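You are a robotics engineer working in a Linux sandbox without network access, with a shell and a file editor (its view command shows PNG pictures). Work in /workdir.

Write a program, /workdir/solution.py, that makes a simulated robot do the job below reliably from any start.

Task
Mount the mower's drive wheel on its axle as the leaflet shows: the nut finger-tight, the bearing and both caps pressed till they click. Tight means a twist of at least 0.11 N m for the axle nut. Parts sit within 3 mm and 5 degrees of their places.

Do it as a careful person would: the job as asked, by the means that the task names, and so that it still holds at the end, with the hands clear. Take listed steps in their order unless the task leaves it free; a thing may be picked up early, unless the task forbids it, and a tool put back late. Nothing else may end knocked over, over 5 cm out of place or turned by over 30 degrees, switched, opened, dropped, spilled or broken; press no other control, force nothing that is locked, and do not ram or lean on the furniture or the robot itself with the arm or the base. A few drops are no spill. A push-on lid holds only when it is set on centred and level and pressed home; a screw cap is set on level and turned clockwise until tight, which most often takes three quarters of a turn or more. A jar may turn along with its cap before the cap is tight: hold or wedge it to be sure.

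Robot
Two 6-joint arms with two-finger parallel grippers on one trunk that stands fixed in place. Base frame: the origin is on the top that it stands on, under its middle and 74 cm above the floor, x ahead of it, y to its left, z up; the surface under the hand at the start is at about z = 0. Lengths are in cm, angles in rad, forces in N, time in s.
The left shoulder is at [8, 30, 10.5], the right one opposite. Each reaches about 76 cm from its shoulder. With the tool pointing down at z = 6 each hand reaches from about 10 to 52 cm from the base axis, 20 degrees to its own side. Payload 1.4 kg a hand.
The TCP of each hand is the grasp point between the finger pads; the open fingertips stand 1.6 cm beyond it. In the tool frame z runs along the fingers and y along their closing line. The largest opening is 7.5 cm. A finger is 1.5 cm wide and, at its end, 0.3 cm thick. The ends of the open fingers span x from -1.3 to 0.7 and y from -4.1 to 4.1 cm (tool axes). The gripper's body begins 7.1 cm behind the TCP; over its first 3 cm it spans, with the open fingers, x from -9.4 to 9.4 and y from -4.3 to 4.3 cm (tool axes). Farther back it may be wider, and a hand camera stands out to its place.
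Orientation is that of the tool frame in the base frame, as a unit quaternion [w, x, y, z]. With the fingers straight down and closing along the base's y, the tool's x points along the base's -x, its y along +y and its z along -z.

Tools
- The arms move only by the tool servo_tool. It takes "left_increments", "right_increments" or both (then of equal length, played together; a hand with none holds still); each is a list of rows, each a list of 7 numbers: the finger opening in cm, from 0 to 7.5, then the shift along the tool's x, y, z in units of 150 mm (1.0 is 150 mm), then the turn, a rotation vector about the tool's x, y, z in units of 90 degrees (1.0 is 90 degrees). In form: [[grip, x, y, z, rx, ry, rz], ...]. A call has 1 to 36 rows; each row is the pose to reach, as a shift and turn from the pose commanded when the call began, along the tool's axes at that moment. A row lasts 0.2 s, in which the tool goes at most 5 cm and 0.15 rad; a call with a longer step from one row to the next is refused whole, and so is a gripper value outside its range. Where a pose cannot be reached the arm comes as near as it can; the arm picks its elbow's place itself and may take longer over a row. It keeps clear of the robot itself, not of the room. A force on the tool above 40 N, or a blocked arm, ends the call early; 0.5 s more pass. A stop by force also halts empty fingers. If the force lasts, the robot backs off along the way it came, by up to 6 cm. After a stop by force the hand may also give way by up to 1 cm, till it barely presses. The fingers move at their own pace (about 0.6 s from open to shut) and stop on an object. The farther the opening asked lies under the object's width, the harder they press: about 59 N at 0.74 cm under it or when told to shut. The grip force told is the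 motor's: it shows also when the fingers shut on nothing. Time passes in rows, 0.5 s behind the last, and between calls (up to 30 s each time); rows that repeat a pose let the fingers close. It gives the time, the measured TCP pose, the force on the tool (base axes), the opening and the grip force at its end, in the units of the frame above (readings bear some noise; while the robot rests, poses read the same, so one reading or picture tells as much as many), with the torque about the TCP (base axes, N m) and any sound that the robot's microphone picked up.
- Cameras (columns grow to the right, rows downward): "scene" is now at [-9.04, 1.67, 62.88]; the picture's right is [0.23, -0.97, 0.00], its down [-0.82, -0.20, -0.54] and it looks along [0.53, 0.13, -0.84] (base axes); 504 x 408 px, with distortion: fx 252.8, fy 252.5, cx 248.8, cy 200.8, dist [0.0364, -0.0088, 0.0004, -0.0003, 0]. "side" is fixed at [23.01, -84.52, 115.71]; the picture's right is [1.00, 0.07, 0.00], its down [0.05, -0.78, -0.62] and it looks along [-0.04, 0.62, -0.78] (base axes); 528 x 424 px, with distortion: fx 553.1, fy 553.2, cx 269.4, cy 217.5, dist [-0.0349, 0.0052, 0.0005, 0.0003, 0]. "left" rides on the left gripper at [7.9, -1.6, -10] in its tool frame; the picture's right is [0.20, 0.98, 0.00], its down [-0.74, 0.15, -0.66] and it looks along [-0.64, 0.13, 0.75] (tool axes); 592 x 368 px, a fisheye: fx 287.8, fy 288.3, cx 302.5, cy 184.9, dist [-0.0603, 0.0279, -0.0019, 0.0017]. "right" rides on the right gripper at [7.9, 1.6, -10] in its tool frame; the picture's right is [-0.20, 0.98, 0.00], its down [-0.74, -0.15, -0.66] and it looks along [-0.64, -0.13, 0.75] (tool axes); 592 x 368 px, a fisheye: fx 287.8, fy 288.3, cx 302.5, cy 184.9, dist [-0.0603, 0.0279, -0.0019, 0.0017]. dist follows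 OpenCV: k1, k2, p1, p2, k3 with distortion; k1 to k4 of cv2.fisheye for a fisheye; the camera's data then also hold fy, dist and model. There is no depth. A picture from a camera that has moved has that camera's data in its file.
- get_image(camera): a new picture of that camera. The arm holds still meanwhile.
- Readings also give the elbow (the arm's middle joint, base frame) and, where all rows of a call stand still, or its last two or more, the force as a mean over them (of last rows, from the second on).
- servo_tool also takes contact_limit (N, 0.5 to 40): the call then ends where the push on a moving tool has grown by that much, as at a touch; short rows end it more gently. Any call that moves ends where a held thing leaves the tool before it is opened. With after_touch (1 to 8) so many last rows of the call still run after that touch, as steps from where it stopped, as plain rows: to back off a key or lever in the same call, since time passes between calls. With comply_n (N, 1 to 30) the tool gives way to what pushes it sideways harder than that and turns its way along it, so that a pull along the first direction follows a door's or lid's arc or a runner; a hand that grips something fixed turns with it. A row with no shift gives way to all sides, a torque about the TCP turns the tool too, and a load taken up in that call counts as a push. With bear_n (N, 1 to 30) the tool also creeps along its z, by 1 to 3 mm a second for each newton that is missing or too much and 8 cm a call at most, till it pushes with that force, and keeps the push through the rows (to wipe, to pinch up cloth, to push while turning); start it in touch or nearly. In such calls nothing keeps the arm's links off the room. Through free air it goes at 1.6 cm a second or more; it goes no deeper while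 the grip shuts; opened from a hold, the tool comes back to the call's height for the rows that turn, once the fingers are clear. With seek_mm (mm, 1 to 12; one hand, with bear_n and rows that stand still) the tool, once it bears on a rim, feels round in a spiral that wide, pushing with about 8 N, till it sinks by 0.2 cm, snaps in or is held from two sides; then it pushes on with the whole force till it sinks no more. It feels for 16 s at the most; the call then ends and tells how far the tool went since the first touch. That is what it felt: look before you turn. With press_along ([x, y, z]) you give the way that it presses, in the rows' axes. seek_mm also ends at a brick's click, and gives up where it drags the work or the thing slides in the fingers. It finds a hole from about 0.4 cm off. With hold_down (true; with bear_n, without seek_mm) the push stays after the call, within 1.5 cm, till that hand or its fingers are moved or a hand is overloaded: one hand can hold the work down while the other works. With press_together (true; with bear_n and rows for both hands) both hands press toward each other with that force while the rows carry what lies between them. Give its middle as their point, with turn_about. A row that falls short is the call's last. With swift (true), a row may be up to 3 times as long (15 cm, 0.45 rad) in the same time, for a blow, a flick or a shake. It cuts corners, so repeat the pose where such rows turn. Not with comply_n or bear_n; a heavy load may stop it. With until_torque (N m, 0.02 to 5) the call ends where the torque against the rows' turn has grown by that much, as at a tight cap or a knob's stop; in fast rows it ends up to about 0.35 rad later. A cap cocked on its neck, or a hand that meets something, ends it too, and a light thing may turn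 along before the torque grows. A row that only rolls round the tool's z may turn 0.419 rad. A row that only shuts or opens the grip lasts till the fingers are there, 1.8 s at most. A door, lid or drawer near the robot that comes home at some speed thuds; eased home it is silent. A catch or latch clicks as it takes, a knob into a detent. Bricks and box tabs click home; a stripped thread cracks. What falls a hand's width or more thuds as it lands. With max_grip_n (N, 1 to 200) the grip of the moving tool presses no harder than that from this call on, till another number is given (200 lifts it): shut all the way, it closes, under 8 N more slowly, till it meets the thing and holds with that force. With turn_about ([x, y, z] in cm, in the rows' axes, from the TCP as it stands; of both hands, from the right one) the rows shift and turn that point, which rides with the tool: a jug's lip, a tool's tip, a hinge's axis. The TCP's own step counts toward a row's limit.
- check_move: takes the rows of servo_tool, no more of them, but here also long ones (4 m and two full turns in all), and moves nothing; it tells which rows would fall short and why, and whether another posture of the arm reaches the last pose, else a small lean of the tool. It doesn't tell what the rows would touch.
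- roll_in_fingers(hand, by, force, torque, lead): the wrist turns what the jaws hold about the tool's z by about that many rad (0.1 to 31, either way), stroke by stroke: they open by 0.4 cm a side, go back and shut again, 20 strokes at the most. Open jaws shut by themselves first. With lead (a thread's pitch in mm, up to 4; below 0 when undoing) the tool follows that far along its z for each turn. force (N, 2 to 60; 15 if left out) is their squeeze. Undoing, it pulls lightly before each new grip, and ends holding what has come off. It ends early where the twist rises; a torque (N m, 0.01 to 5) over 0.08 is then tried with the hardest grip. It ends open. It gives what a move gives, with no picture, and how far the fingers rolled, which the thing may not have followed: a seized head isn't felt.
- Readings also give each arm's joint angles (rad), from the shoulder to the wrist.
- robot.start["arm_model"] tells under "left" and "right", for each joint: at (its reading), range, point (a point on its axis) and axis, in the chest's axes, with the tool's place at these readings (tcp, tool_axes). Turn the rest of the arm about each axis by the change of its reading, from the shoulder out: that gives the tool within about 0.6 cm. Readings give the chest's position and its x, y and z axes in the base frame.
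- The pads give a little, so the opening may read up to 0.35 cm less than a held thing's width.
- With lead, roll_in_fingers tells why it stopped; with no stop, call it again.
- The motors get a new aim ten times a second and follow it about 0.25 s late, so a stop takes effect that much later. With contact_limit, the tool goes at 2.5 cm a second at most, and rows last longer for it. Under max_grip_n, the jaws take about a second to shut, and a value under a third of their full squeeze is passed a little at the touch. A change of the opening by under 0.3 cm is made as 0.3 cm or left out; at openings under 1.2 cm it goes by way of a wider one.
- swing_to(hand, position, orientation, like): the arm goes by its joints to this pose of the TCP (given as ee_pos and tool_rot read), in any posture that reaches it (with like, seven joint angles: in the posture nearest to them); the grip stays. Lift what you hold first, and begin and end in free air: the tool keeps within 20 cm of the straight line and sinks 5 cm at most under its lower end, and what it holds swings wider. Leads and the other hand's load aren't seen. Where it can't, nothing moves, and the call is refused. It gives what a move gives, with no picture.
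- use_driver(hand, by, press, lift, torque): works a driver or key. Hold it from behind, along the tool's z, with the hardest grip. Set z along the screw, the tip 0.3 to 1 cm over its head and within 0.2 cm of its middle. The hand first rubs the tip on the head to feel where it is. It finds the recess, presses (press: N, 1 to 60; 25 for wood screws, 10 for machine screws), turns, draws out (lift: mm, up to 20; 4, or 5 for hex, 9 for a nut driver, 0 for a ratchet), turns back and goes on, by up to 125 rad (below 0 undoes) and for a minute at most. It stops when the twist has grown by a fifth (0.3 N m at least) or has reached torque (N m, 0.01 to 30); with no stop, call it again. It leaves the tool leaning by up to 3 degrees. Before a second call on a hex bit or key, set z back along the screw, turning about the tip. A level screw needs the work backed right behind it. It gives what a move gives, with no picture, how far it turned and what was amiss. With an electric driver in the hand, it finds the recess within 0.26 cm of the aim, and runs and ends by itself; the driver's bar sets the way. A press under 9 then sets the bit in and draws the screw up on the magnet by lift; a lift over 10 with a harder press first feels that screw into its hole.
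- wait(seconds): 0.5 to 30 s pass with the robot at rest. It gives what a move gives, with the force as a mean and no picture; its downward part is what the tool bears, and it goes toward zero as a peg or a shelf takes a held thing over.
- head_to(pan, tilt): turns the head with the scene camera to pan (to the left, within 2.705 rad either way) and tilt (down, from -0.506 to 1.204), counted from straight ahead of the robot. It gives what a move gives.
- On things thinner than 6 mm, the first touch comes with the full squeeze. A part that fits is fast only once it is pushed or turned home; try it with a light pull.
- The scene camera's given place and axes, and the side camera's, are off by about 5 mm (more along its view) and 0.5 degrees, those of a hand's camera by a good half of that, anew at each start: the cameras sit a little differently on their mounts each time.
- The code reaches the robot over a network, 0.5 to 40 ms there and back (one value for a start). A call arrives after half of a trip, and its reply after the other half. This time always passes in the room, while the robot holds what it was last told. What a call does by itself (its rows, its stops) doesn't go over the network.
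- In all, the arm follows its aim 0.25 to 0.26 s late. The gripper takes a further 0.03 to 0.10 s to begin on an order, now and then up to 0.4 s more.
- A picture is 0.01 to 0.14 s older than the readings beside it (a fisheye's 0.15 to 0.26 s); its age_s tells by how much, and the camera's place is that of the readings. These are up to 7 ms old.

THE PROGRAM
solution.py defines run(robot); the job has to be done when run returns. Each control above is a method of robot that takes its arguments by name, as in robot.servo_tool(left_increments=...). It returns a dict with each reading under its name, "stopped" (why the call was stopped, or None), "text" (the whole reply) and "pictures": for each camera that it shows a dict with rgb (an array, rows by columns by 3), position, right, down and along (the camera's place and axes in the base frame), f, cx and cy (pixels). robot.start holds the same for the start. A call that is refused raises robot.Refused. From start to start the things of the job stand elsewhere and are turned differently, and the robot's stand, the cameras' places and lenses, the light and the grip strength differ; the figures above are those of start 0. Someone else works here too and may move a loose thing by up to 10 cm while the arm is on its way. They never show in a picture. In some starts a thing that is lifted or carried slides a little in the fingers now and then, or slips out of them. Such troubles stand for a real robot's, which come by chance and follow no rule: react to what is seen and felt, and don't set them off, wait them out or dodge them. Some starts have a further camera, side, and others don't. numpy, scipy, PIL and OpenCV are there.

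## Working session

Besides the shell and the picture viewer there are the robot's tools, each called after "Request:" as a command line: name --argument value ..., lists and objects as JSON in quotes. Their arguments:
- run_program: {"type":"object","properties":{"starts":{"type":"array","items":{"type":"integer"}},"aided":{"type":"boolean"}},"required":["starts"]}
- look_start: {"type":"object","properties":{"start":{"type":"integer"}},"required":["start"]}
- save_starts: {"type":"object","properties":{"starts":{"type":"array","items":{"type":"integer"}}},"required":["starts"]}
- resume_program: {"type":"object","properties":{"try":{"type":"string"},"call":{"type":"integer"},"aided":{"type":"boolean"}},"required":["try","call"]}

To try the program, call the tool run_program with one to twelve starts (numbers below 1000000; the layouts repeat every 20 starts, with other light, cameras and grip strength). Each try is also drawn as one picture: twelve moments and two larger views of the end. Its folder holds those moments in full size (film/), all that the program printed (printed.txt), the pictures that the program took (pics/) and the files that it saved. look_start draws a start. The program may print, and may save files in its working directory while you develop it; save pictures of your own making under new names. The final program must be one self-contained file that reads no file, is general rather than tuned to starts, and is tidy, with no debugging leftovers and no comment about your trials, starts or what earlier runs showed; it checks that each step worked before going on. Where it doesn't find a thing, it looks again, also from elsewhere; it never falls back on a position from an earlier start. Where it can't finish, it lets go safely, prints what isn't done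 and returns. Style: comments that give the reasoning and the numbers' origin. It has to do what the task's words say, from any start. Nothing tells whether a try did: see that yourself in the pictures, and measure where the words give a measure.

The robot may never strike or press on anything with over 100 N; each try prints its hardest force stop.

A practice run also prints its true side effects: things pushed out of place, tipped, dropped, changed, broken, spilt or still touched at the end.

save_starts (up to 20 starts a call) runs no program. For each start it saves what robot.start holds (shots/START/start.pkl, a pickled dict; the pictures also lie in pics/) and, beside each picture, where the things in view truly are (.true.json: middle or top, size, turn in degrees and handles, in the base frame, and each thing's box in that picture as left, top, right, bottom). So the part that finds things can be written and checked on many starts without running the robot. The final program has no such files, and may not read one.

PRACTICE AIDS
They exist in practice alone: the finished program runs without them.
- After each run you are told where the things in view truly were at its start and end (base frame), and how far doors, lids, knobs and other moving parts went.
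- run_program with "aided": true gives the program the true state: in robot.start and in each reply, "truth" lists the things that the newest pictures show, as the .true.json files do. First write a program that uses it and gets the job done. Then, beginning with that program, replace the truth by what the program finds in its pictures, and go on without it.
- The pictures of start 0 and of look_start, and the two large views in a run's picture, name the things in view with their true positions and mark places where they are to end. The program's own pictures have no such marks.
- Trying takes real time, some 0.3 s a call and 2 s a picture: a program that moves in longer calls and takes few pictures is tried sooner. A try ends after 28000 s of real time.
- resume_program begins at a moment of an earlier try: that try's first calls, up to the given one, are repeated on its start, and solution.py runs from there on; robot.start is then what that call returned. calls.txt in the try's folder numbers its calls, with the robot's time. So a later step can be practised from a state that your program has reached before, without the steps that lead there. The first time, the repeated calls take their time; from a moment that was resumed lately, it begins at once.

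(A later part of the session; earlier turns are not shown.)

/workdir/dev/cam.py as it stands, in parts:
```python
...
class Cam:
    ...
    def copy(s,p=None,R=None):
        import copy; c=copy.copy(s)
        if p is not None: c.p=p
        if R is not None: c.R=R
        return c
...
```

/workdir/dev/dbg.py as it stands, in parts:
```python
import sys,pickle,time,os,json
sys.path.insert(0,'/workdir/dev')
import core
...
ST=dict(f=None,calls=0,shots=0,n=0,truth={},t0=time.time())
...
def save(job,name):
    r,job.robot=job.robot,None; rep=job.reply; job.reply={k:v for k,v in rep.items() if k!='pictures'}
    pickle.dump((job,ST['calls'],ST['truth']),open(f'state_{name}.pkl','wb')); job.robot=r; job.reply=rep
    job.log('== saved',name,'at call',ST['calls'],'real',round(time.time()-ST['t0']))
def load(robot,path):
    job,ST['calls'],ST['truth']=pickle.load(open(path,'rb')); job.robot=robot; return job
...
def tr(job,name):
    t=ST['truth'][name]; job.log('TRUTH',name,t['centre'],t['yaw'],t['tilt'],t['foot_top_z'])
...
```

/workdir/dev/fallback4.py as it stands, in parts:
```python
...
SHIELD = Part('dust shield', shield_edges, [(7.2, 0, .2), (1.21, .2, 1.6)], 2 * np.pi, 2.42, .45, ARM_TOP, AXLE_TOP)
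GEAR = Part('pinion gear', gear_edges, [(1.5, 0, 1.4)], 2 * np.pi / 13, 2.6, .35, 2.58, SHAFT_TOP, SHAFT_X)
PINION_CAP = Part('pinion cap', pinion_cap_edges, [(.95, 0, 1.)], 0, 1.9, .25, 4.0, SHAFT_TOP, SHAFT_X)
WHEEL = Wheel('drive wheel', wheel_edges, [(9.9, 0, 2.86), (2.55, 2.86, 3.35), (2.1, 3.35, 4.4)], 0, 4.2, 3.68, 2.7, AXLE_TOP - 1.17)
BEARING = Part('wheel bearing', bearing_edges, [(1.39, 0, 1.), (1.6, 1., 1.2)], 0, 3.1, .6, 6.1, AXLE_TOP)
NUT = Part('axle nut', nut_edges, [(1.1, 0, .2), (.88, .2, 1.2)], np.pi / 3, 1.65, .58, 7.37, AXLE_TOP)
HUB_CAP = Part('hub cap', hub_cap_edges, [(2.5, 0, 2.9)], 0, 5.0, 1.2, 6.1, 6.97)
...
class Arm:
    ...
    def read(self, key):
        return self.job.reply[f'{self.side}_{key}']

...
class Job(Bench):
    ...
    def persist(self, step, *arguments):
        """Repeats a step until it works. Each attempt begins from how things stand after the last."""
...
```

Request:
run_program --starts '[2000,2001,2002,2003,2004,2005,2006,2007,2008,2009,2010,2011]'

```text
start 2000: the program ran to its end; ended at 838 s after 687 calls; force stops 0; side effects: none; picture: runs/055_start2000/film.png
truly, at the start (base frame, cm): dust shield middle [43.4, -21.3, 0.8], turned -85.0 degrees; pinion gear middle [36.3, 16.4, 0.7], turned 13.0 degrees; drive wheel middle [29.0, 44.9, 2.2], turned -28.0 degrees; pinion cap middle [28.9, -14.9, 0.5], turned 43.0 degrees; wheel bearing middle [42.4, 3.8, 0.6], turned 32.0 degrees; axle nut middle [30.4, -35.9, 0.6], turned 153.0 degrees; hub cap middle [11.6, -3.9, 1.5], turned 25.0 degrees; wheel leaflet middle [57.9, 20.5, 13.3], turned -84.0 degrees; carburetor middle [35.7, -49.5, 2.6], turned -102.0 degrees; hank of rope middle [64.0, -33.0, 4.4], turned -84.0 degrees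; insulator block middle [25.7, -49.3, 0.7], turned -82.0 degrees; spacer plate middle [38.5, -60.0, 1.6], turned -90.0 degrees; carburetor gasket middle [32.0, -60.0, 1.5], turned -90.0 degrees; gasket stand middle [32.0, -60.0, 0.7], turned -90.0 degrees; port gasket middle [25.5, -60.0, 1.5], turned -90.0 degrees; paint can middle [61.0, 64.0, 7.9], turned -70.0 degrees
truly, at the end (base frame, cm): dust shield middle [18.6, 63.9, 3.2], turned -52.0 degrees; pinion gear middle [8.7, 56.3, 0.7], turned 100.0 degrees; drive wheel middle [23.9, 49.7, 2.2], turned -28.0 degrees; pinion cap middle [28.9, -14.9, 0.5], turned 43.0 degrees; wheel bearing middle [42.4, 3.8, 0.6], turned 32.0 degrees; axle nut middle [30.4, -35.9, 0.6], turned 153.0 degrees; hub cap middle [11.6, -3.9, 1.5], turned 25.0 degrees; insulator block middle [25.7, -49.3, 0.7], turned -82.0 degrees; port gasket middle [25.5, -60.0, 1.5], turned -90.0 degrees; carburetor gasket middle [32.0, -60.0, 1.5], turned -90.0 degrees; gasket stand middle [32.0, -60.0, 0.7], turned -90.0 degrees; carburetor middle [35.7, -49.5, 2.6], turned -102.0 degrees; spacer plate middle [38.5, -60.0, 1.6], turned -90.0 degrees
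Trouble: the dust shield is no longer under the hand
Trouble: the dust shield is not to be made out where it was seen
Trouble: the dust shield is not to be made out where it was seen
Trouble: the dust shield is not to be made out where it was seen
Trouble: the dust shield is not to be made out where it was seen
Trouble: the dust shield is not to be made out where it was seen
Trouble: the dust shield is not to be made out where it was seen
Trouble: the dust shield lies out of reach
Trouble: the dust shield is not to be made out where it was seen
Stopped: 9 attempts at one step have failed
Not mounted: dust shield, pinion gear, pinion cap, drive wheel, wheel bearing, axle nut, hub cap

start 2001: the program ran to its end; ended at 842 s after 510 calls; force stops 0; side effects: none; picture: runs/055_start2001/film.png
truly, at the start (base frame, cm): dust shield middle [32.7, -5.4, 0.8], turned -83.0 degrees; pinion gear middle [45.9, 24.8, 0.7], turned 4.0 degrees; drive wheel middle [24.8, 53.2, 2.2], turned 34.0 degrees; pinion cap middle [23.0, 26.1, 0.5], turned 138.0 degrees; wheel bearing middle [16.9, 17.9, 0.6], turned -138.0 degrees; axle nut middle [13.7, -11.0, 0.6], turned 89.0 degrees; hub cap middle [48.9, -6.4, 1.5], turned -66.0 degrees; carburetor middle [40.7, -39.5, 2.6], turned -102.0 degrees; insulator block middle [30.7, -39.3, 0.7], turned -82.0 degrees; carburetor gasket middle [37.0, -50.0, 1.5], turned -90.0 degrees; wheel leaflet middle [63.1, 34.1, 13.3], turned -80.0 degrees; spacer plate middle [43.5, -50.0, 1.6], turned -90.0 degrees; gasket stand middle [37.0, -50.0, 0.7], turned -90.0 degrees; port gasket middle [30.5, -50.0, 1.5], turned -90.0 degrees; hank of rope middle [69.0, -23.0, 4.4], turned -84.0 degrees
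truly, at the end (base frame, cm): dust shield middle [31.5, 26.1, 3.1], turned -90.0 degrees; pinion gear middle [36.5, 26.0, 3.3], turned 90.0 degrees; drive wheel middle [31.5, 26.0, 4.9], turned -25.0 degrees; pinion cap middle [36.5, 26.0, 4.5], turned -139.0 degrees; wheel bearing middle [31.5, 26.0, 6.7], turned -109.0 degrees; hub cap middle [31.5, 26.0, 7.6], turned 23.0 degrees; port gasket middle [30.5, -50.0, 1.5], turned -90.0 degrees; insulator block middle [30.7, -39.3, 0.7], turned -82.0 degrees; carburetor gasket middle [37.0, -50.0, 1.5], turned -90.0 degrees; gasket stand middle [37.0, -50.0, 0.7], turned -90.0 degrees; carburetor middle [40.7, -39.5, 2.6], turned -102.0 degrees; spacer plate middle [43.5, -50.0, 1.6], turned -90.0 degrees; air cleaner base middle [30.5, -87.0, 0.6], turned -86.0 degrees
The drive wheel is mounted.

start 2002: the program ran to its end; ended at 875 s after 521 calls; force stops 0; side effects: none; picture: runs/055_start2002/film.png
truly, at the start (base frame, cm): dust shield middle [43.3, 15.3, 0.8], turned -74.0 degrees; pinion gear middle [17.3, 28.4, 0.7], turned 13.0 degrees; drive wheel middle [19.1, 62.4, 2.2], turned -138.0 degrees; pinion cap middle [25.6, 13.2, 0.5], turned -117.0 degrees; wheel bearing middle [22.3, 22.8, 0.6], turned -28.0 degrees; axle nut middle [23.7, -9.4, 0.6], turned 6.0 degrees; hub cap middle [18.4, 2.8, 1.5], turned -144.0 degrees; carburetor middle [40.7, -29.5, 2.6], turned -102.0 degrees; insulator block middle [30.7, -29.3, 0.7], turned -82.0 degrees; carburetor gasket middle [37.0, -40.0, 1.5], turned -90.0 degrees; spacer plate middle [43.5, -40.0, 1.6], turned -90.0 degrees; gasket stand middle [37.0, -40.0, 0.7], turned -90.0 degrees; port gasket middle [30.5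, -40.0, 1.5], turned -90.0 degrees; wheel leaflet middle [64.5, 33.9, 13.3], turned -89.0 degrees; hank of rope middle [69.0, -13.0, 4.4], turned -84.0 degrees; carburetor leaflet middle [65.9, -63.0, 13.3], turned -90.0 degrees
truly, at the end (base frame, cm): dust shield middle [31.5, 36.1, 3.1], turned -91.0 degrees; pinion gear middle [36.5, 36.0, 3.3], turned 49.0 degrees; drive wheel middle [31.5, 36.0, 4.9], turned 172.0 degrees; pinion cap middle [36.5, 36.0, 4.5], turned -78.0 degrees; wheel bearing middle [31.5, 36.0, 6.7], turned 2.0 degrees; axle nut middle [31.5, 36.0, 8.0], turned 85.0 degrees; hub cap middle [31.5, 36.0, 7.6], turned -14.0 degrees; port gasket middle [30.5, -40.0, 1.5], turned -90.0 degrees; carburetor gasket middle [37.0, -40.0, 1.5], turned -90.0 degrees; gasket stand middle [37.0, -40.0, 0.7], turned -90.0 degrees; insulator block middle [30.7, -29.3, 0.7], turned -82.0 degrees; spacer plate middle [43.5, -40.0, 1.6], turned -90.0 degrees; air cleaner base middle [30.5, -77.0, 0.6], turned -86.0 degrees; carburetor middle [40.7, -29.5, 2.6], turned -102.0 degrees; foam pad middle [39.5, -77.0, 0.5], turned -85.0 degrees
Trouble: the left arm was stopped: stopped in row 6 (left hand): the held thing left the tool; the commanded pose is now the measured one
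The drive wheel is mounted.

start 2003: the program ran to its end; ended at 960 s after 589 calls; force stops 0; side effects: none; picture: runs/055_start2003/film.png
truly, at the start (base frame, cm): dust shield middle [35.9, -6.4, 0.8], turned 139.0 degrees; pinion gear middle [20.0, -0.7, 0.7], turned 26.0 degrees; drive wheel middle [37.2, 36.6, 2.2], turned 100.0 degrees; pinion cap middle [25.2, 10.6, 0.5], turned 125.0 degrees; wheel bearing middle [27.0, -22.4, 0.6], turned -172.0 degrees; axle nut middle [26.3, -36.9, 0.6], turned 123.0 degrees; hub cap middle [37.4, -27.9, 1.5], turned 105.0 degrees; carburetor middle [40.7, -49.5, 2.6], turned -102.0 degrees; insulator block middle [30.7, -49.3, 0.7], turned -82.0 degrees; hank of rope middle [69.0, -33.0, 4.4], turned -84.0 degrees; wheel leaflet middle [64.4, 10.0, 13.3], turned -95.0 degrees; carburetor gasket middle [37.0, -60.0, 1.5], turned -90.0 degrees; spacer plate middle [43.5, -60.0, 1.6], turned -90.0 degrees; gasket stand middle [37.0, -60.0, 0.7], turned -90.0 degrees; port gasket middle [30.5, -60.0, 1.5], turned -90.0 degrees; paint can middle [66.0, 64.0, 7.9], turned -70.0 degrees
truly, at the end (base frame, cm): dust shield middle [31.5, 16.0, 3.1], turned -89.0 degrees; pinion gear middle [36.5, 16.0, 3.3], turned 70.0 degrees; drive wheel middle [31.5, 16.0, 4.9], turned 61.0 degrees; pinion cap middle [36.5, 16.0, 4.5], turned -124.0 degrees; wheel bearing middle [31.5, 16.0, 6.7], turned -151.0 degrees; axle nut middle [31.5, 16.0, 8.0], turned -12.0 degrees; hub cap middle [31.5, 16.0, 7.6], turned -114.0 degrees; insulator block middle [30.7, -49.3, 0.7], turned -82.0 degrees; port gasket middle [30.5, -60.0, 1.5], turned -90.0 degrees; carburetor gasket middle [37.0, -60.0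, 1.5], turned -90.0 degrees; gasket stand middle [37.0, -60.0, 0.7], turned -90.0 degrees; carburetor middle [40.7, -49.5, 2.6], turned -102.0 degrees; spacer plate middle [43.5, -60.0, 1.6], turned -90.0 degrees
The drive wheel is mounted.

start 2004: the program ran to its end; ended at 861 s after 513 calls; force stops 0; side effects: none; picture: runs/055_start2004/film.png
truly, at the start (base frame, cm): dust shield middle [43.7, -1.6, 0.8], turned 40.0 degrees; pinion gear middle [19.5, 14.0, 0.7], turned 169.0 degrees; drive wheel middle [31.8, 61.1, 2.2], turned -48.0 degrees; pinion cap middle [20.7, -13.1, 0.5], turned 139.0 degrees; wheel bearing middle [25.9, -2.0, 0.6], turned 148.0 degrees; axle nut middle [30.5, -17.5, 0.6], turned -115.0 degrees; hub cap middle [36.2, -24.4, 1.5], turned -92.0 degrees; carburetor middle [40.7, -39.5, 2.6], turned -102.0 degrees; insulator block middle [30.7, -39.3, 0.7], turned -82.0 degrees; carburetor gasket middle [37.0, -50.0, 1.5], turned -90.0 degrees; spacer plate middle [43.5, -50.0, 1.6], turned -90.0 degrees; gasket stand middle [37.0, -50.0, 0.7], turned -90.0 degrees; port gasket middle [30.5, -50.0, 1.5], turned -90.0 degrees; wheel leaflet middle [65.8, 26.6, 13.3], turned -89.0 degrees; hank of rope middle [69.0, -23.0, 4.4], turned -84.0 degrees
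truly, at the end (base frame, cm): dust shield middle [31.5, 26.0, 3.1], turned -90.0 degrees; pinion gear middle [36.5, 26.0, 3.3], turned -144.0 degrees; drive wheel middle [31.5, 26.0, 4.9], turned -107.0 degrees; pinion cap middle [36.5, 26.0, 4.5], turned -158.0 degrees; wheel bearing middle [31.5, 26.0, 6.7], turned -60.0 degrees; axle nut middle [31.5, 26.0, 8.0], turned 64.0 degrees; hub cap middle [31.5, 26.0, 7.6], turned 27.0 degrees; port gasket middle [30.5, -50.0, 1.5], turned -90.0 degrees; insulator block middle [30.7, -39.3, 0.7], turned -82.0 degrees; carburetor gasket middle [37.0, -50.0, 1.5], turned -90.0 degrees; gasket stand middle [37.0, -50.0, 0.7], turned -90.0 degrees; carburetor middle [40.7, -39.5, 2.6], turned -102.0 degrees; spacer plate middle [43.5, -50.0, 1.6], turned -90.0 degrees; air cleaner base middle [30.5, -87.0, 0.6], turned -86.0 degrees
The drive wheel is mounted.

start 2005: the program ran to its end; ended at 1018 s after 612 calls; force stops 0; side effects: none; picture: runs/055_start2005/film.png
truly, at the start (base frame, cm): dust shield middle [31.3, -6.4, 0.8], turned -162.0 degrees; pinion gear middle [41.5, -23.3, 0.7], turned 51.0 degrees; drive wheel middle [27.1, 45.3, 2.2], turned 66.0 degrees; pinion cap middle [45.3, -2.5, 0.5], turned 154.0 degrees; wheel bearing middle [19.6, -22.3, 0.6], turned 59.0 degrees; axle nut middle [12.5, 12.1, 0.6], turned -138.0 degrees; hub cap middle [12.4, -5.3, 1.5], turned 59.0 degrees; carburetor middle [35.7, -49.5, 2.6], turned -102.0 degrees; wheel leaflet middle [60.2, 13.8, 13.3], turned -89.0 degrees; hank of rope middle [64.0, -33.0, 4.4], turned -84.0 degrees; insulator block middle [25.7, -49.3, 0.7], turned -82.0 degrees; spacer plate middle [38.5, -60.0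, 1.6], turned -90.0 degrees; carburetor gasket middle [32.0, -60.0, 1.5], turned -90.0 degrees; gasket stand middle [32.0, -60.0, 0.7], turned -90.0 degrees; port gasket middle [25.5, -60.0, 1.5], turned -90.0 degrees; paint can middle [61.0, 64.0, 7.9], turned -70.0 degrees
truly, at the end (base frame, cm): dust shield middle [26.5, 16.1, 3.1], turned -91.0 degrees; drive wheel middle [26.5, 16.0, 4.9], turned 5.0 degrees; pinion cap middle [31.5, 16.0, 4.5], turned 144.0 degrees; wheel bearing middle [26.5, 16.0, 6.7], turned 20.0 degrees; axle nut middle [26.5, 16.0, 8.0], turned 109.0 degrees; hub cap middle [26.5, 16.0, 7.6], turned 99.0 degrees; insulator block middle [25.7, -49.3, 0.7], turned -82.0 degrees; port gasket middle [25.5, -60.0, 1.5], turned -90.0 degrees; carburetor gasket middle [32.0, -60.0, 1.5], turned -90.0 degrees; gasket stand middle [32.0, -60.0, 0.7], turned -90.0 degrees; carburetor middle [35.7, -49.5, 2.6], turned -102.0 degrees; spacer plate middle [38.5, -60.0, 1.6], turned -90.0 degrees
Trouble: the left arm was stopped: stopped in row 6 (left hand): the held thing left the tool; the commanded pose is now the measured one
The drive wheel is mounted.

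start 2006: the program ran to its end; ended at 959 s after 579 calls; force stops 0; side effects: none; picture: runs/055_start2006/film.png
truly, at the start (base frame, cm): dust shield middle [41.5, -11.1, 0.8], turned -157.0 degrees; pinion gear middle [47.4, 11.3, 0.7], turned -16.0 degrees; drive wheel middle [30.3, 38.0, 2.2], turned -166.0 degrees; pinion cap middle [49.5, 18.4, 0.5], turned -132.0 degrees; wheel bearing middle [28.2, -31.2, 0.6], turned -169.0 degrees; axle nut middle [20.1, -1.3, 0.6], turned -131.0 degrees; hub cap middle [48.8, -28.6, 1.5], turned -95.0 degrees; carburetor middle [40.7, -49.5, 2.6], turned -102.0 degrees; insulator block middle [30.7, -49.3, 0.7], turned -82.0 degrees; hank of rope middle [69.0, -33.0, 4.4], turned -84.0 degrees; carburetor gasket middle [37.0, -60.0, 1.5], turned -90.0 degrees; wheel leaflet middle [66.3, 10.2, 13.3], turned -91.0 degrees; spacer plate middle [43.5, -60.0, 1.6], turned -90.0 degrees; gasket stand middle [37.0, -60.0, 0.7], turned -90.0 degrees; port gasket middle [30.5, -60.0, 1.5], turned -90.0 degrees; paint can middle [66.0, 64.0, 7.9], turned -70.0 degrees
truly, at the end (base frame, cm): dust shield middle [31.5, 16.1, 3.1], turned -90.0 degrees; drive wheel middle [31.5, 16.0, 4.9], turned 154.0 degrees; wheel bearing middle [31.5, 16.0, 6.7], turned 20.0 degrees; axle nut middle [31.5, 16.0, 8.0], turned -11.0 degrees; hub cap middle [31.5, 16.0, 7.6], turned 15.0 degrees; insulator block middle [30.7, -49.3, 0.7], turned -82.0 degrees; port gasket middle [30.5, -60.0, 1.5], turned -90.0 degrees; carburetor gasket middle [37.0, -60.0, 1.5], turned -90.0 degrees; gasket stand middle [37.0, -60.0, 0.7], turned -90.0 degrees; carburetor middle [40.7, -49.5, 2.6], turned -102.0 degrees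; spacer plate middle [43.5, -60.0, 1.6], turned -90.0 degrees
Trouble: the right arm was stopped: stopped in row 6 (right hand): the held thing left the tool; the commanded pose is now the measured one
The drive wheel is mounted.

start 2007: the program ran to its end; ended at 894 s after 550 calls; force stops 0; side effects: none; picture: runs/055_start2007/film.png
truly, at the start (base frame, cm): dust shield middle [41.7, -9.4, 0.8], turned -178.0 degrees; pinion gear middle [27.8, -18.7, 0.7], turned 88.0 degrees; drive wheel middle [29.7, 48.0, 2.2], turned 3.0 degrees; pinion cap middle [37.9, 9.9, 0.5], turned 178.0 degrees; wheel bearing middle [20.7, 17.8, 0.6], turned -111.0 degrees; axle nut middle [25.7, -11.7, 0.6], turned 103.0 degrees; hub cap middle [28.2, 2.7, 1.5], turned 162.0 degrees; carburetor middle [40.7, -39.5, 2.6], turned -102.0 degrees; insulator block middle [30.7, -39.3, 0.7], turned -82.0 degrees; carburetor gasket middle [37.0, -50.0, 1.5], turned -90.0 degrees; spacer plate middle [43.5, -50.0, 1.6], turned -90.0 degrees; gasket stand middle [37.0, -50.0, 0.7], turned -90.0 degrees; port gasket middle [30.5, -50.0, 1.5], turned -90.0 degrees; wheel leaflet middle [62.8, 16.0, 13.3], turned -85.0 degrees; hank of rope middle [69.0, -23.0, 4.4], turned -84.0 degrees
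truly, at the end (base frame, cm): dust shield middle [31.5, 26.0, 3.1], turned -91.0 degrees; pinion gear middle [36.5, 26.0, 3.3], turned -146.0 degrees; drive wheel middle [31.5, 26.0, 4.9], turned -46.0 degrees; wheel bearing middle [31.5, 26.0, 6.7], turned -79.0 degrees; hub cap middle [31.5, 26.0, 7.6], turned -157.0 degrees; port gasket middle [30.5, -50.0, 1.5], turned -90.0 degrees; insulator block middle [30.7, -39.3, 0.7], turned -82.0 degrees; carburetor gasket middle [37.0, -50.0, 1.5], turned -90.0 degrees; gasket stand middle [37.0, -50.0, 0.7], turned -90.0 degrees; carburetor middle [40.7, -39.5, 2.6], turned -102.0 degrees; spacer plate middle [43.5, -50.0, 1.6], turned -90.0 degrees
Trouble: the pinion gear is not to be made out where it was seen
The drive wheel is mounted.

start 2008: the program ran to its end; ended at 969 s after 597 calls; force stops 0; side effects: none; picture: runs/055_start2008/film.png
truly, at the start (base frame, cm): dust shield middle [33.5, -13.2, 0.8], turned 166.0 degrees; pinion gear middle [54.6, -5.5, 0.7], turned 16.0 degrees; drive wheel middle [34.6, 37.3, 2.2], turned 56.0 degrees; pinion cap middle [25.1, -33.0, 0.5], turned 144.0 degrees; wheel bearing middle [33.7, -1.4, 0.6], turned 179.0 degrees; axle nut middle [45.6, 2.5, 0.6], turned -28.0 degrees; hub cap middle [47.2, -37.8, 1.5], turned -122.0 degrees; carburetor middle [40.7, -49.5, 2.6], turned -102.0 degrees; wheel leaflet middle [63.5, 21.0, 13.3], turned -93.0 degrees; insulator block middle [30.7, -49.3, 0.7], turned -82.0 degrees; hank of rope middle [69.0, -33.0, 4.4], turned -84.0 degrees; carburetor gasket middle [37.0, -60.0, 1.5], turned -90.0 degrees; spacer plate middle [43.5, -60.0, 1.6], turned -90.0 degrees; gasket stand middle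 [37.0, -60.0, 0.7], turned -90.0 degrees; port gasket middle [30.5, -60.0, 1.5], turned -90.0 degrees; paint can middle [66.0, 64.0, 7.9], turned -70.0 degrees
truly, at the end (base frame, cm): dust shield middle [31.5, 16.0, 3.1], turned -90.0 degrees; drive wheel middle [31.5, 16.0, 4.9], turned 16.0 degrees; pinion cap middle [36.5, 16.0, 4.5], turned -122.0 degrees; wheel bearing middle [31.5, 16.0, 6.7], turned 18.0 degrees; axle nut middle [31.5, 16.0, 8.0], turned 171.0 degrees; hub cap middle [31.5, 16.0, 7.6], turned -11.0 degrees; insulator block middle [30.7, -49.3, 0.7], turned -82.0 degrees; port gasket middle [30.5, -60.0, 1.5], turned -90.0 degrees; carburetor gasket middle [37.0, -60.0, 1.5], turned -90.0 degrees; gasket stand middle [37.0, -60.0, 0.7], turned -90.0 degrees; carburetor middle [40.7, -49.5, 2.6], turned -102.0 degrees; spacer plate middle [43.5, -60.0, 1.6], turned -90.0 degrees
Trouble: the pinion cap is not to be made out where it was seen
The drive wheel is mounted.

start 2009: the program ran to its end; ended at 1005 s after 759 calls; force stops 0; side effects: none; picture: runs/055_start2009/film.png
truly, at the start (base frame, cm): dust shield middle [26.6, -16.3, 0.8], turned -78.0 degrees; pinion gear middle [40.4, 19.8, 0.7], turned 141.0 degrees; drive wheel middle [60.5, 22.1, 2.2], turned 26.0 degrees; pinion cap middle [23.4, 14.4, 0.5], turned -80.0 degrees; wheel bearing middle [11.0, -19.6, 0.6], turned 51.0 degrees; axle nut middle [17.5, -35.0, 0.6], turned -149.0 degrees; hub cap middle [12.3, 16.8, 1.5], turned -40.0 degrees; hank of rope middle [25.5, -50.9, 4.4], turned -129.0 degrees; wheel leaflet middle [62.5, -10.5, 13.3], turned -136.0 degrees; carburetor middle [-6.2, -42.6, 2.6], turned -147.0 degrees
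truly, at the end (base frame, cm): dust shield middle [33.6, 10.2, 3.1], turned -133.0 degrees; pinion gear middle [37.1, 6.7, 3.3], turned 53.0 degrees; drive wheel middle [33.6, 10.3, 4.9], turned -8.0 degrees; pinion cap middle [37.1, 6.7, 4.5], turned -176.0 degrees; wheel bearing middle [33.6, 10.3, 6.7], turned -83.0 degrees; hub cap middle [33.6, 10.3, 7.6], turned -75.0 degrees; hank of rope middle [25.5, -50.9, 4.4], turned -129.0 degrees; carburetor middle [-6.2, -42.6, 2.6], turned -147.0 degrees; spacer plate middle [-11.6, -52.0, 1.6], turned -135.0 degrees; insulator block middle [-13.2, -35.4, 0.7], turned -127.0 degrees; carburetor gasket middle [-16.2, -47.4, 1.5], turned -135.0 degrees; gasket stand middle [-16.3, -47.4, 0.7], turned -135.0 degrees; port gasket middle [-20.8, -42.8, 1.5], turned -135.0 degrees
Trouble: the wheel bearing lies out of reach
The drive wheel is mounted.

start 2010: the program ran to its end; ended at 913 s after 568 calls; force stops 0; side effects: none; picture: runs/055_start2010/film.png
truly, at the start (base frame, cm): dust shield middle [37.5, -6.7, 0.8], turned 58.0 degrees; pinion gear middle [18.6, -24.1, 0.7], turned 74.0 degrees; drive wheel middle [26.9, 46.3, 2.2], turned -77.0 degrees; pinion cap middle [11.4, 4.5, 0.5], turned 59.0 degrees; wheel bearing middle [18.1, 7.2, 0.6], turned -29.0 degrees; axle nut middle [8.0, -12.7, 0.6], turned -72.0 degrees; hub cap middle [33.3, -21.7, 1.5], turned 78.0 degrees; carburetor middle [35.7, -49.5, 2.6], turned -102.0 degrees; wheel leaflet middle [59.8, 15.5, 13.3], turned -87.0 degrees; hank of rope middle [64.0, -33.0, 4.4], turned -84.0 degrees; insulator block middle [25.7, -49.3, 0.7], turned -82.0 degrees; spacer plate middle [38.5, -60.0, 1.6], turned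 -90.0 degrees; carburetor gasket middle [32.0, -60.0, 1.5], turned -90.0 degrees; gasket stand middle [32.0, -60.0, 0.7], turned -90.0 degrees; port gasket middle [25.5, -60.0, 1.5], turned -90.0 degrees; paint can middle [61.0, 64.0, 7.9], turned -70.0 degrees
truly, at the end (base frame, cm): dust shield middle [26.5, 16.1, 3.1], turned -90.0 degrees; drive wheel middle [26.5, 16.0, 4.9], turned -156.0 degrees; pinion cap middle [31.5, 16.0, 4.5], turned 109.0 degrees; wheel bearing middle [26.5, 16.0, 6.7], turned -9.0 degrees; axle nut middle [26.5, 16.0, 8.0], turned -13.0 degrees; hub cap middle [26.5, 16.0, 7.6], turned 147.0 degrees; insulator block middle [25.7, -49.3, 0.7], turned -82.0 degrees; port gasket middle [25.5, -60.0, 1.5], turned -90.0 degrees; carburetor gasket middle [32.0, -60.0, 1.5], turned -90.0 degrees; gasket stand middle [32.0, -60.0, 0.7], turned -90.0 degrees; carburetor middle [35.7, -49.5, 2.6], turned -102.0 degrees; spacer plate middle [38.5, -60.0, 1.6], turned -90.0 degrees
The drive wheel is mounted.

start 2011: the program ran to its end; ended at 946 s after 587 calls; force stops 0; side effects: none; picture: runs/055_start2011/film.png
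truly, at the start (base frame, cm): dust shield middle [34.7, -5.1, 0.8], turned -37.0 degrees; pinion gear middle [19.3, 7.9, 0.7], turned 12.0 degrees; drive wheel middle [34.6, 46.5, 2.2], turned -20.0 degrees; pinion cap middle [14.1, -14.6, 0.5], turned -89.0 degrees; wheel bearing middle [45.9, 22.1, 0.6], turned 89.0 degrees; axle nut middle [37.4, -31.9, 0.6], turned 123.0 degrees; hub cap middle [23.7, -23.1, 1.5], turned 162.0 degrees; carburetor middle [35.7, -49.5, 2.6], turned -102.0 degrees; wheel leaflet middle [60.9, 14.9, 13.3], turned -91.0 degrees; hank of rope middle [64.0, -33.0, 4.4], turned -84.0 degrees; insulator block middle [25.7, -49.3, 0.7], turned -82.0 degrees; spacer plate middle [38.5, -60.0, 1.6], turned -90.0 degrees; carburetor gasket middle [32.0, -60.0, 1.5], turned -90.0 degrees; gasket stand middle [32.0, -60.0, 0.7], turned -90.0 degrees; port gasket middle [25.5, -60.0, 1.5], turned -90.0 degrees; paint can middle [61.0, 64.0, 7.9], turned -70.0 degrees
truly, at the end (base frame, cm): dust shield middle [26.5, 16.0, 3.1], turned -90.0 degrees; pinion gear middle [31.5, 16.0, 3.3], turned 10.0 degrees; drive wheel middle [26.5, 16.0, 4.9], turned -80.0 degrees; pinion cap middle [31.5, 16.0, 4.5], turned -12.0 degrees; wheel bearing middle [26.5, 16.0, 6.7], turned -31.0 degrees; hub cap middle [26.5, 16.0, 7.6], turned -158.0 degrees; insulator block middle [25.7, -49.3, 0.7], turned -82.0 degrees; port gasket middle [25.5, -60.0, 1.5], turned -90.0 degrees; carburetor gasket middle [32.0, -60.0, 1.5], turned -90.0 degrees; gasket stand middle [32.0, -60.0, 0.7], turned -90.0 degrees; carburetor middle [35.7, -49.5, 2.6], turned -102.0 degrees; spacer plate middle [38.5, -60.0, 1.6], turned -90.0 degrees
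Trouble: the hub cap is not to be made out where it was seen
The drive wheel is mounted.
```

View /workdir/runs/055_start2000/film.png

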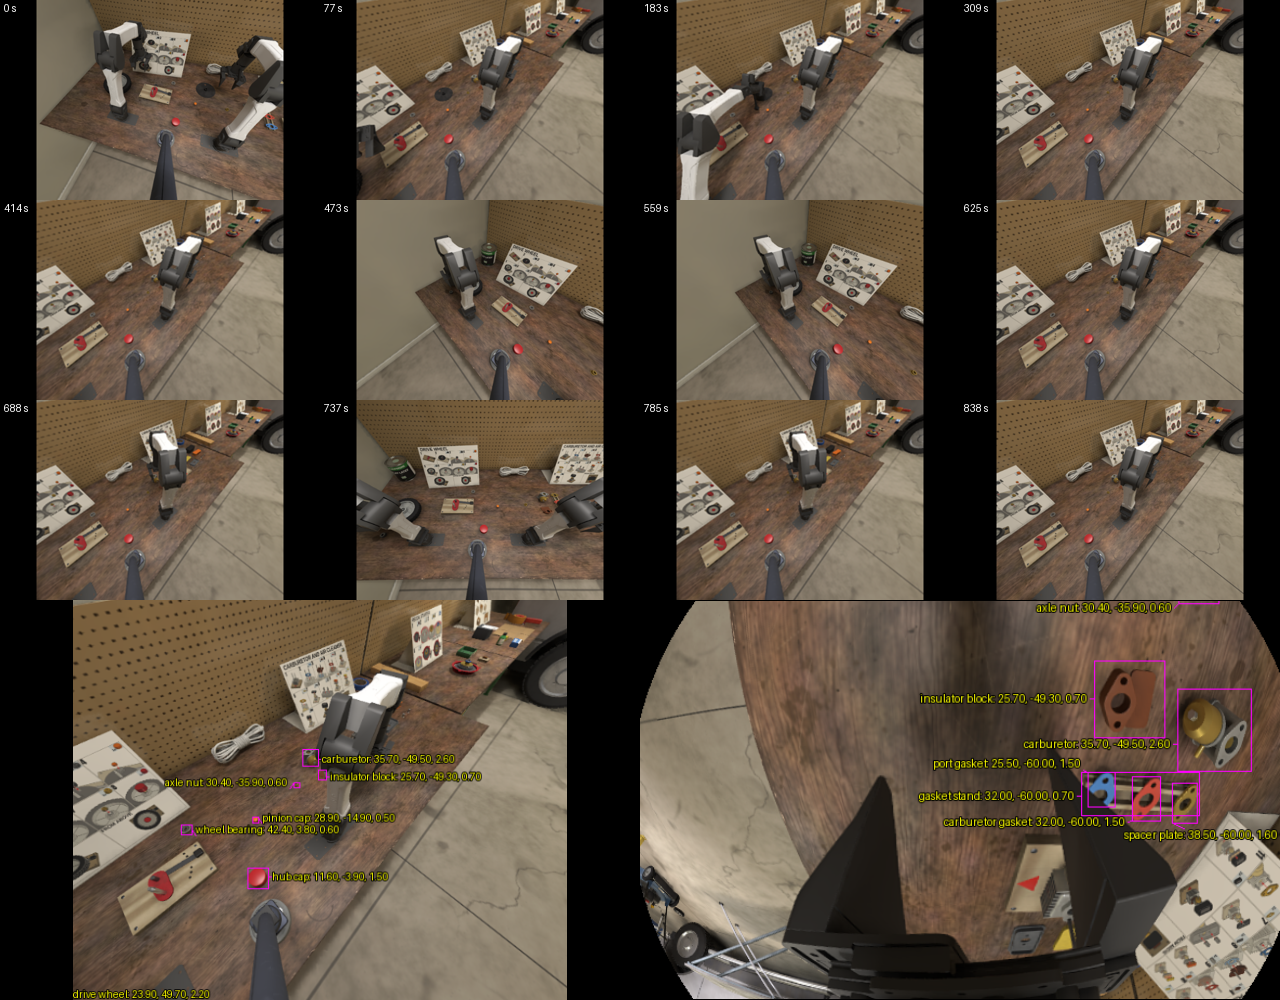

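```bash
cd /workdir && ls runs/055_start2000 runs/055_start2000/film; ls runs/055_start2000/pics | grep png | tr '\n' ' ' | cut -c1-1800; echo; grep -v check_move runs/055_start2000/calls.txt | sed -n 50,140p | awk '{printf "%s:%s:%s  ", $1,$2,substr($4,1,5)}'; echo; grep -v -e calibrate -e "  fit " -e trails -e lower -e settled -e "load moved" -e "call servo" runs/053_start1060/log.txt | awk '/saved surveyed/,/before_pinion_gear/' | cut -c1-170
```

```text
runs/055_start2000:
calls.txt
film
film.png
pics
printed.txt
solution.py

runs/055_start2000/film:
00_0s.png
01_77s.png
02_183s.png
03_309s.png
04_414s.png
05_473s.png
06_559s.png
07_625s.png
08_688s.png
09_737s.png
10_785s.png
11_838s.png
000_left.png 000_right.png 000_scene.png 000_side.png 002_scene.png 004_scene.png 006_scene.png 009_left.png 016_right.png 021_scene.png 023_scene.png 025_scene.png 031_right.png 036_right.png 040_right.png 045_right.png 049_right.png 054_right.png 063_left.png 067_left.png 072_left.png 077_left.png 081_left.png 086_left.png 091_left.png 098_left.png 101_left.png 104_left.png 110_left.png 123_left.png 131_left.png 140_left.png 148_left.png 156_left.png 159_left.png 167_left.png 176_left.png 181_left.png 185_left.png 189_scene.png 191_scene.png 193_scene.png 197_left.png 201_left.png 205_left.png 210_left.png 214_left.png 222_right.png 226_right.png 230_right.png 234_right.png 239_right.png 244_scene.png 246_scene.png 248_scene.png 252_left.png 256_left.png 260_left.png 265_scene.png 267_scene.png 269_scene.png 273_left.png 277_left.png 281_left.png 285_left.png 290_left.png 297_right.png 301_right.png 305_right.png 310_right.png 314_right.png 319_scene.png 321_scene.png 323_scene.png 327_left.png 331_left.png 335_left.png 340_scene.png 342_scene.png 344_scene.png 348_left.png 352_left.png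 356_left.png 360_left.png 364_left.png 372_right.png 376_right.png 380_right.png 384_right.png 388_right.png 394_scene.png 396_scene.png 398_scene.png 402_left.png 406_left.png 410_left.png 414_scene.png 416_scene.png 418_scene.png 422_left.png 426_left.png 430_left.png 434_left.png 438_left.png 446_right.png 450_right.png 454_right.png 458_right.png 462_right.png 468_scene.png 470_scene.png 472_scene.png 476_left.png 480_left.png 484_left.png 488_scene.png 490_scene.png 492_scene.png 496_left.png 500_left.png 504_left.png 508_left.png 512_left.png 520_right.png 524_right.png 528_right.png 532_right.png 536_right.png 541_scene.png 543_scene.png 545_scene.png 549_left.png 553_left.png 5

83:113.8:servo  84:113.8:get_i  85:115.6:servo  86:116.9:servo  87:117.0:get_i  88:119.1:servo  89:119.2:get_i  92:124.9:servo  93:127.0:servo  94:127.1:get_i  95:128.8:servo  96:130.4:servo  97:131.9:servo  98:133.2:servo  99:135.6:servo  102:142.3:servo  103:146.3:servo  104:147.0:swing  105:147.0:get_i  108:151.7:servo  109:153.2:servo  110:154.2:servo  111:155.1:servo  112:155.1:get_i  113:156.5:servo  114:157.9:servo  115:160.8:servo  118:164.0:servo  119:164.8:swing  120:164.8:get_i  123:169.3:servo  124:170.8:servo  125:171.7:servo  126:172.7:servo  127:172.7:get_i  128:174.5:servo  129:175.4:servo  130:176.4:servo  131:177.3:servo  132:178.2:servo  133:179.2:servo  134:180.5:servo  135:180.5:get_i  136:182.7:servo  137:182.8:get_i  140:188.5:servo  141:193.5:servo  142:195.0:servo  143:195.7:swing  144:195.8:get_i  145:197.5:servo  146:199.5:servo  147:200.8:servo  148:203.5:servo  151:207.8:servo  152:207.9:get_i  155:215.4:servo  156:215.4:get_i  157:218.3:servo  158:219.5:servo  159:220.6:servo  160:220.6:get_i  162:224.0:servo  163:225.6:head_  164:225.6:get_i  165:227.8:head_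  166:227.8:get_i  167:230.3:head_  168:230.3:get_i  171:233.3:servo  172:233.4:get_i  175:236.8:servo  176:236.8:get_i  179:240.2:servo  180:240.2:get_i  183:243.9:servo  184:243.9:get_i  187:247.5:servo  188:247.5:get_i  190:253.6:servo  191:254.9:servo  194:257.4:servo  195:257.5:get_i  198:260.9:servo  199:260.9:get_i  202:264.3:servo  203:264.3:get_i  206:268.0:servo  207:268.0:get_i  210:271.7:servo  211:271.7:get_i  
[74 93s] == saved surveyed at call 74 real 245
[75 93s] choose pinion gear 26 left False lean 0
[76 93s]   travel left 0 [[36.4, 16.2, 6.0]]
[79 110s] choose pinion gear 50 left False lean 0
[80 110s]   travel left 0 [[36.0, 15.9, 4.6]]
[92 121s]   travel left 0 [[30.4, 18.4, 15.5], [8.3, 50.9, 8.0], [9.0, 57.1, 4.2]]
[100 138s] == saved before_dust_shield at call 100 real 311
[101 138s]   travel left 0 [[11.2, 49.3, 15.0]]
[103 142s] choose dust shield 24 right False lean 0
[104 142s]   travel right 0 [[11.2, -49.3, 15.0], [32.3, -23.9, 8.0], [41.7, -21.7, 6.2]]
[108 150s] choose dust shield 24 right False lean 0
[109 150s]   travel right 0 [[42.9, -22.3, 4.7]]
[123 164s]   travel right 0 [[43.0, -22.3, 4.9], [24.1, -6.2, 8.0], [24.1, -6.2, 4.6]]
[131 177s]   travel right 0 [[18.7, -13.2, 8.0], [11.2, -49.3, 15.0], [11.2, -49.3, 15.0]]
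[134 186s] choose dust shield 8 left True lean 0
[135 186s]   travel left 0 [[11.2, 49.3, 15.0], [13.6, 14.8, 12.0], [24.0, -6.0, 6.2]]
[139 195s] choose dust shield 8 left True lean 0
[140 195s]   travel left 0 [[24.2, -5.9, 4.7]]
[153 209s]   travel left 0 [[24.1, -5.8, 8.0], [26.1, 15.5, 15.5], [26.1, 15.5, 12.7]]
[155 214s]   seat moved [ 0.08  0.    0.01 -0.02 -0.   -0.01] 8
[159 218s]   seat moved [ 0.07 -0.   -0.02 -0.03  0.01 -0.03] 8
[184 249s]   travel left 0 [[26.4, 15.4, 12.0], [26.1, 15.5, 13.5], [26.1, 15.5, 13.5]]
[186 253s]   seat moved [-0.    0.01  0.01  0.14  0.08  0.16] 141
[186 253s]   seated [-0.06  0.02 -0.01  0.1  -0.47  2.11]
[186 253s] == saved before_pinion_gear at call 186 real 460
```

```bash
cd /workdir && python3 - <<'E'
import cv2,numpy as np,glob
fs=sorted(glob.glob('runs/055_start2000/pics/*_left.png'))
fs=[f for f in fs if 85<int(f.split('/')[-1][:3])<206]
ims=[]
for f in fs[:16]:
    im=cv2.imread(f); im=cv2.resize(np.clip(im*1.3,0,255).astype(np.uint8),(400,249))[::-1,::-1].copy(); cv2.putText(im,f.split('/')[-1],(5,18),0,.6,(0,255,255),2); ims.append(im)
while len(ims)%4: ims.append(ims[0]*0)
cv2.imwrite('/tmp/m.png',np.vstack([np.hstack(ims[i:i+4]) for i in range(0,len(ims),4)]))
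import json
for f in fs[:16]:
    j=json.load(open(f[:-4]+'.json')); print(f[-12:],j.get('position'))
E
```

```text
086_left.png [21.51, 9.69, 23.56]
091_left.png [29.15, 14.61, 16.57]
098_left.png [28.68, 14.73, 13.87]
101_left.png [28.6, 14.73, 12.11]
104_left.png [28.65, 14.75, 14.48]
110_left.png [10.33, 47.42, 14.73]
123_left.png [34.25, -11.0, 9.88]
131_left.png [40.45, -7.76, 4.87]
140_left.png [36.33, -8.5, 9.57]
148_left.png [33.88, -11.39, 4.66]
156_left.png [33.67, -11.5, 2.99]
159_left.png [33.45, -11.12, 4.6]
167_left.png [4.02, 61.59, 6.52]
176_left.png [11.22, 67.24, 16.64]
181_left.png [17.29, 53.84, 24.06]
185_left.png [17.34, 53.75, 24.53]
```

View /tmp/m.png

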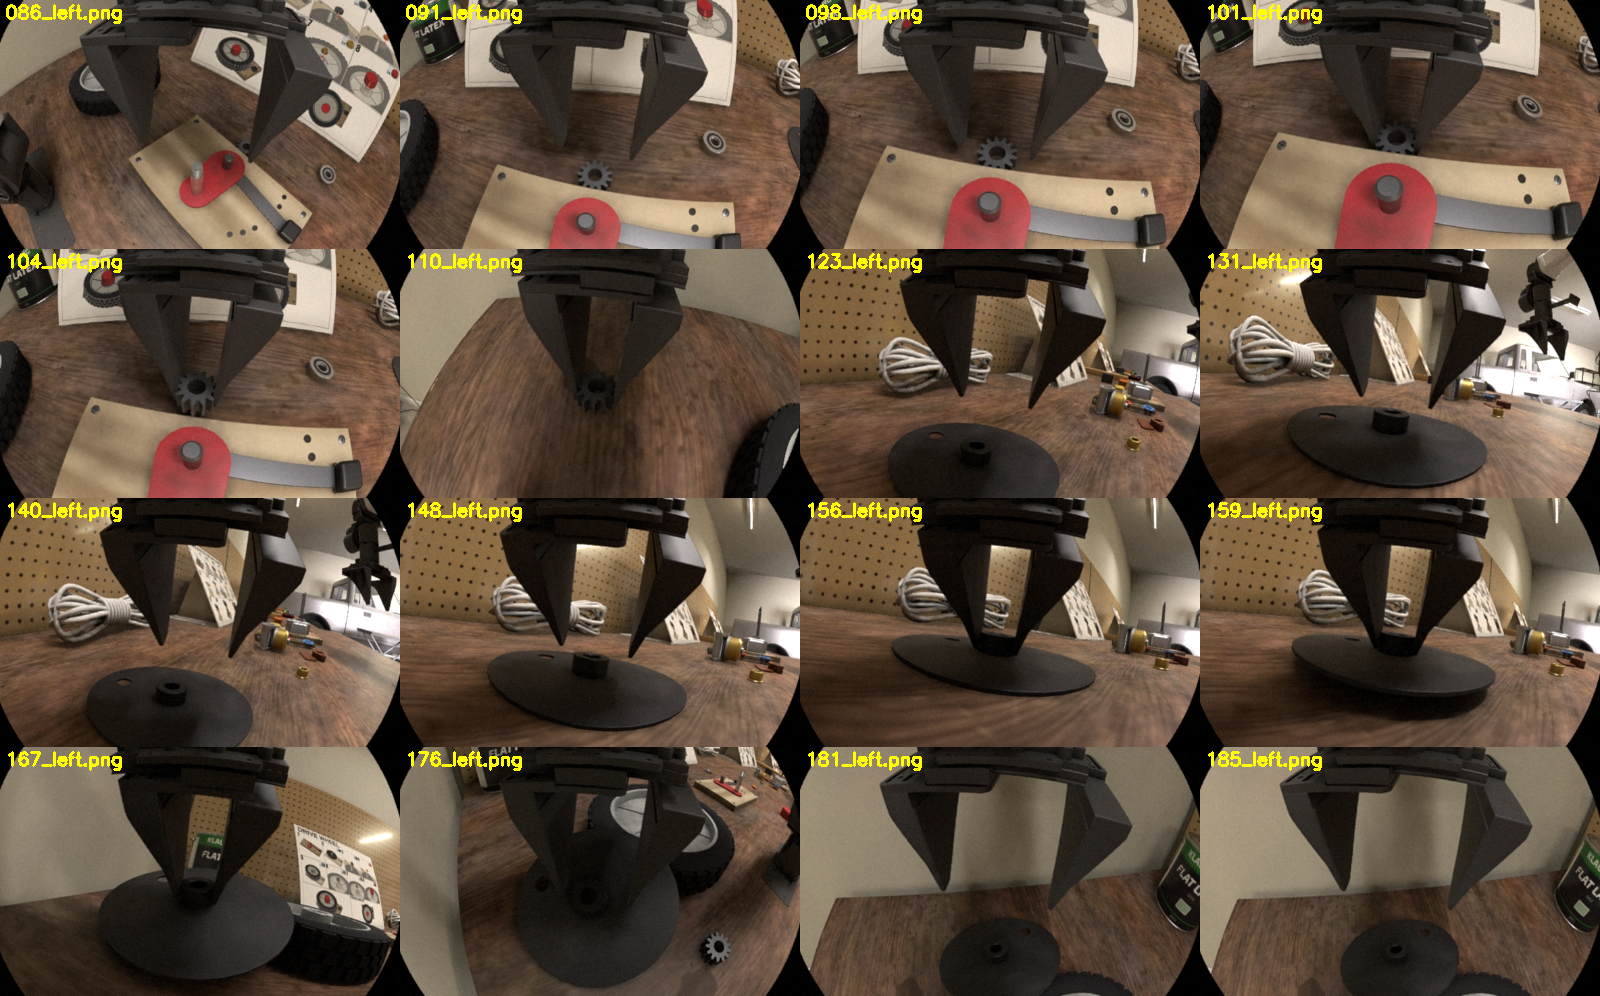

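```bash
cd /workdir && cat > solution.py <<'E'
import sys
sys.path.insert(0,'/workdir/dev')
from dbg import *
ST['limit']=1500
def run(robot):
    job=Job(robot)
    job.persist(job.survey); job.save('surveyed')
    for part in (WHEEL, GEAR, PINION_CAP, BEARING, NUT, HUB_CAP): job.persist(job.make_room, part)
    job.save('before_dust_shield'); tr(job,'drive wheel')
    pd=Job.put_down
    def put_down(self,arm):
        self.save('holding'); tr(self,'drive wheel'); pd(self,arm); self.save('laid'); raise SystemExit
    Job.put_down=put_down
    job.persist(job.mount,SHIELD)
E
```

```text
(no output)
```

Request:
resume_program --try "055_start2000" --call 0 --aided true

```text
refused: call: 1 to 687 in that try
```

Request:
save_starts --starts '[2000]'

```text
shots/2000: start.pkl, pics/000_scene.true.json, pics/000_right.true.json, pics/000_left.true.json, pics/000_side.true.json
```

```bash
cd /workdir && head -3 runs/055_start2000/calls.txt && python3 - <<'E'
s=open('solution.py').read()
s=s.replace("    job=Job(robot)\n","    robot.start.update({k:v for k,v in pickle.load(open('/workdir/shots/2000/start.pkl','rb')).items() if k not in robot.start})\n    ST['calls']=1; job=Job(robot)\n")
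open('solution.py','w').write(s)
E
```

```text
1 1.2 s head_to
2 1.3 s get_image
3 3.7 s head_to
```

Request:
resume_program --try "055_start2000" --call 1 --aided true

```text
start 2000: the program ran to its end; ended at 181 s after 129 calls; force stops 0; side effects: none; picture: runs/057_start2000/film.png
truly, at the start (base frame, cm): dust shield middle [43.4, -21.3, 0.8], turned -85.0 degrees; pinion gear middle [36.3, 16.4, 0.7], turned 13.0 degrees; drive wheel middle [29.0, 44.9, 2.2], turned -28.0 degrees; pinion cap middle [28.9, -14.9, 0.5], turned 43.0 degrees; wheel bearing middle [42.4, 3.8, 0.6], turned 32.0 degrees; axle nut middle [30.4, -35.9, 0.6], turned 153.0 degrees; hub cap middle [11.6, -3.9, 1.5], turned 25.0 degrees; wheel leaflet middle [57.9, 20.5, 13.3], turned -84.0 degrees; carburetor middle [35.7, -49.5, 2.6], turned -102.0 degrees; hank of rope middle [64.0, -33.0, 4.4], turned -84.0 degrees; insulator block middle [25.7, -49.3, 0.7], turned -82.0 degrees; spacer plate middle [38.5, -60.0, 1.6], turned -90.0 degrees; carburetor gasket middle [32.0, -60.0, 1.5], turned -90.0 degrees; gasket stand middle [32.0, -60.0, 0.7], turned -90.0 degrees; port gasket middle [25.5, -60.0, 1.5], turned -90.0 degrees; paint can middle [61.0, 64.0, 7.9], turned -70.0 degrees
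truly, at the end (base frame, cm): dust shield middle [20.8, 64.3, 3.2], turned -18.0 degrees; pinion gear middle [8.6, 56.2, 0.7], turned 100.0 degrees; drive wheel middle [23.9, 49.7, 2.2], turned -28.0 degrees; pinion cap middle [28.9, -14.9, 0.5], turned 43.0 degrees; wheel bearing middle [42.4, 3.8, 0.6], turned 32.0 degrees; axle nut middle [30.4, -35.9, 0.6], turned 153.0 degrees; hub cap middle [11.6, -3.9, 1.5], turned 25.0 degrees; insulator block middle [25.7, -49.3, 0.7], turned -82.0 degrees; port gasket middle [25.5, -60.0, 1.5], turned -90.0 degrees; carburetor gasket middle [32.0, -60.0, 1.5], turned -90.0 degrees; gasket stand middle [32.0, -60.0, 0.7], turned -90.0 degrees; carburetor middle [35.7, -49.5, 2.6], turned -102.0 degrees; spacer plate middle [38.5, -60.0, 1.6], turned -90.0 degrees; paint can middle [61.0, 64.0, 7.9], turned -70.0 degrees
```

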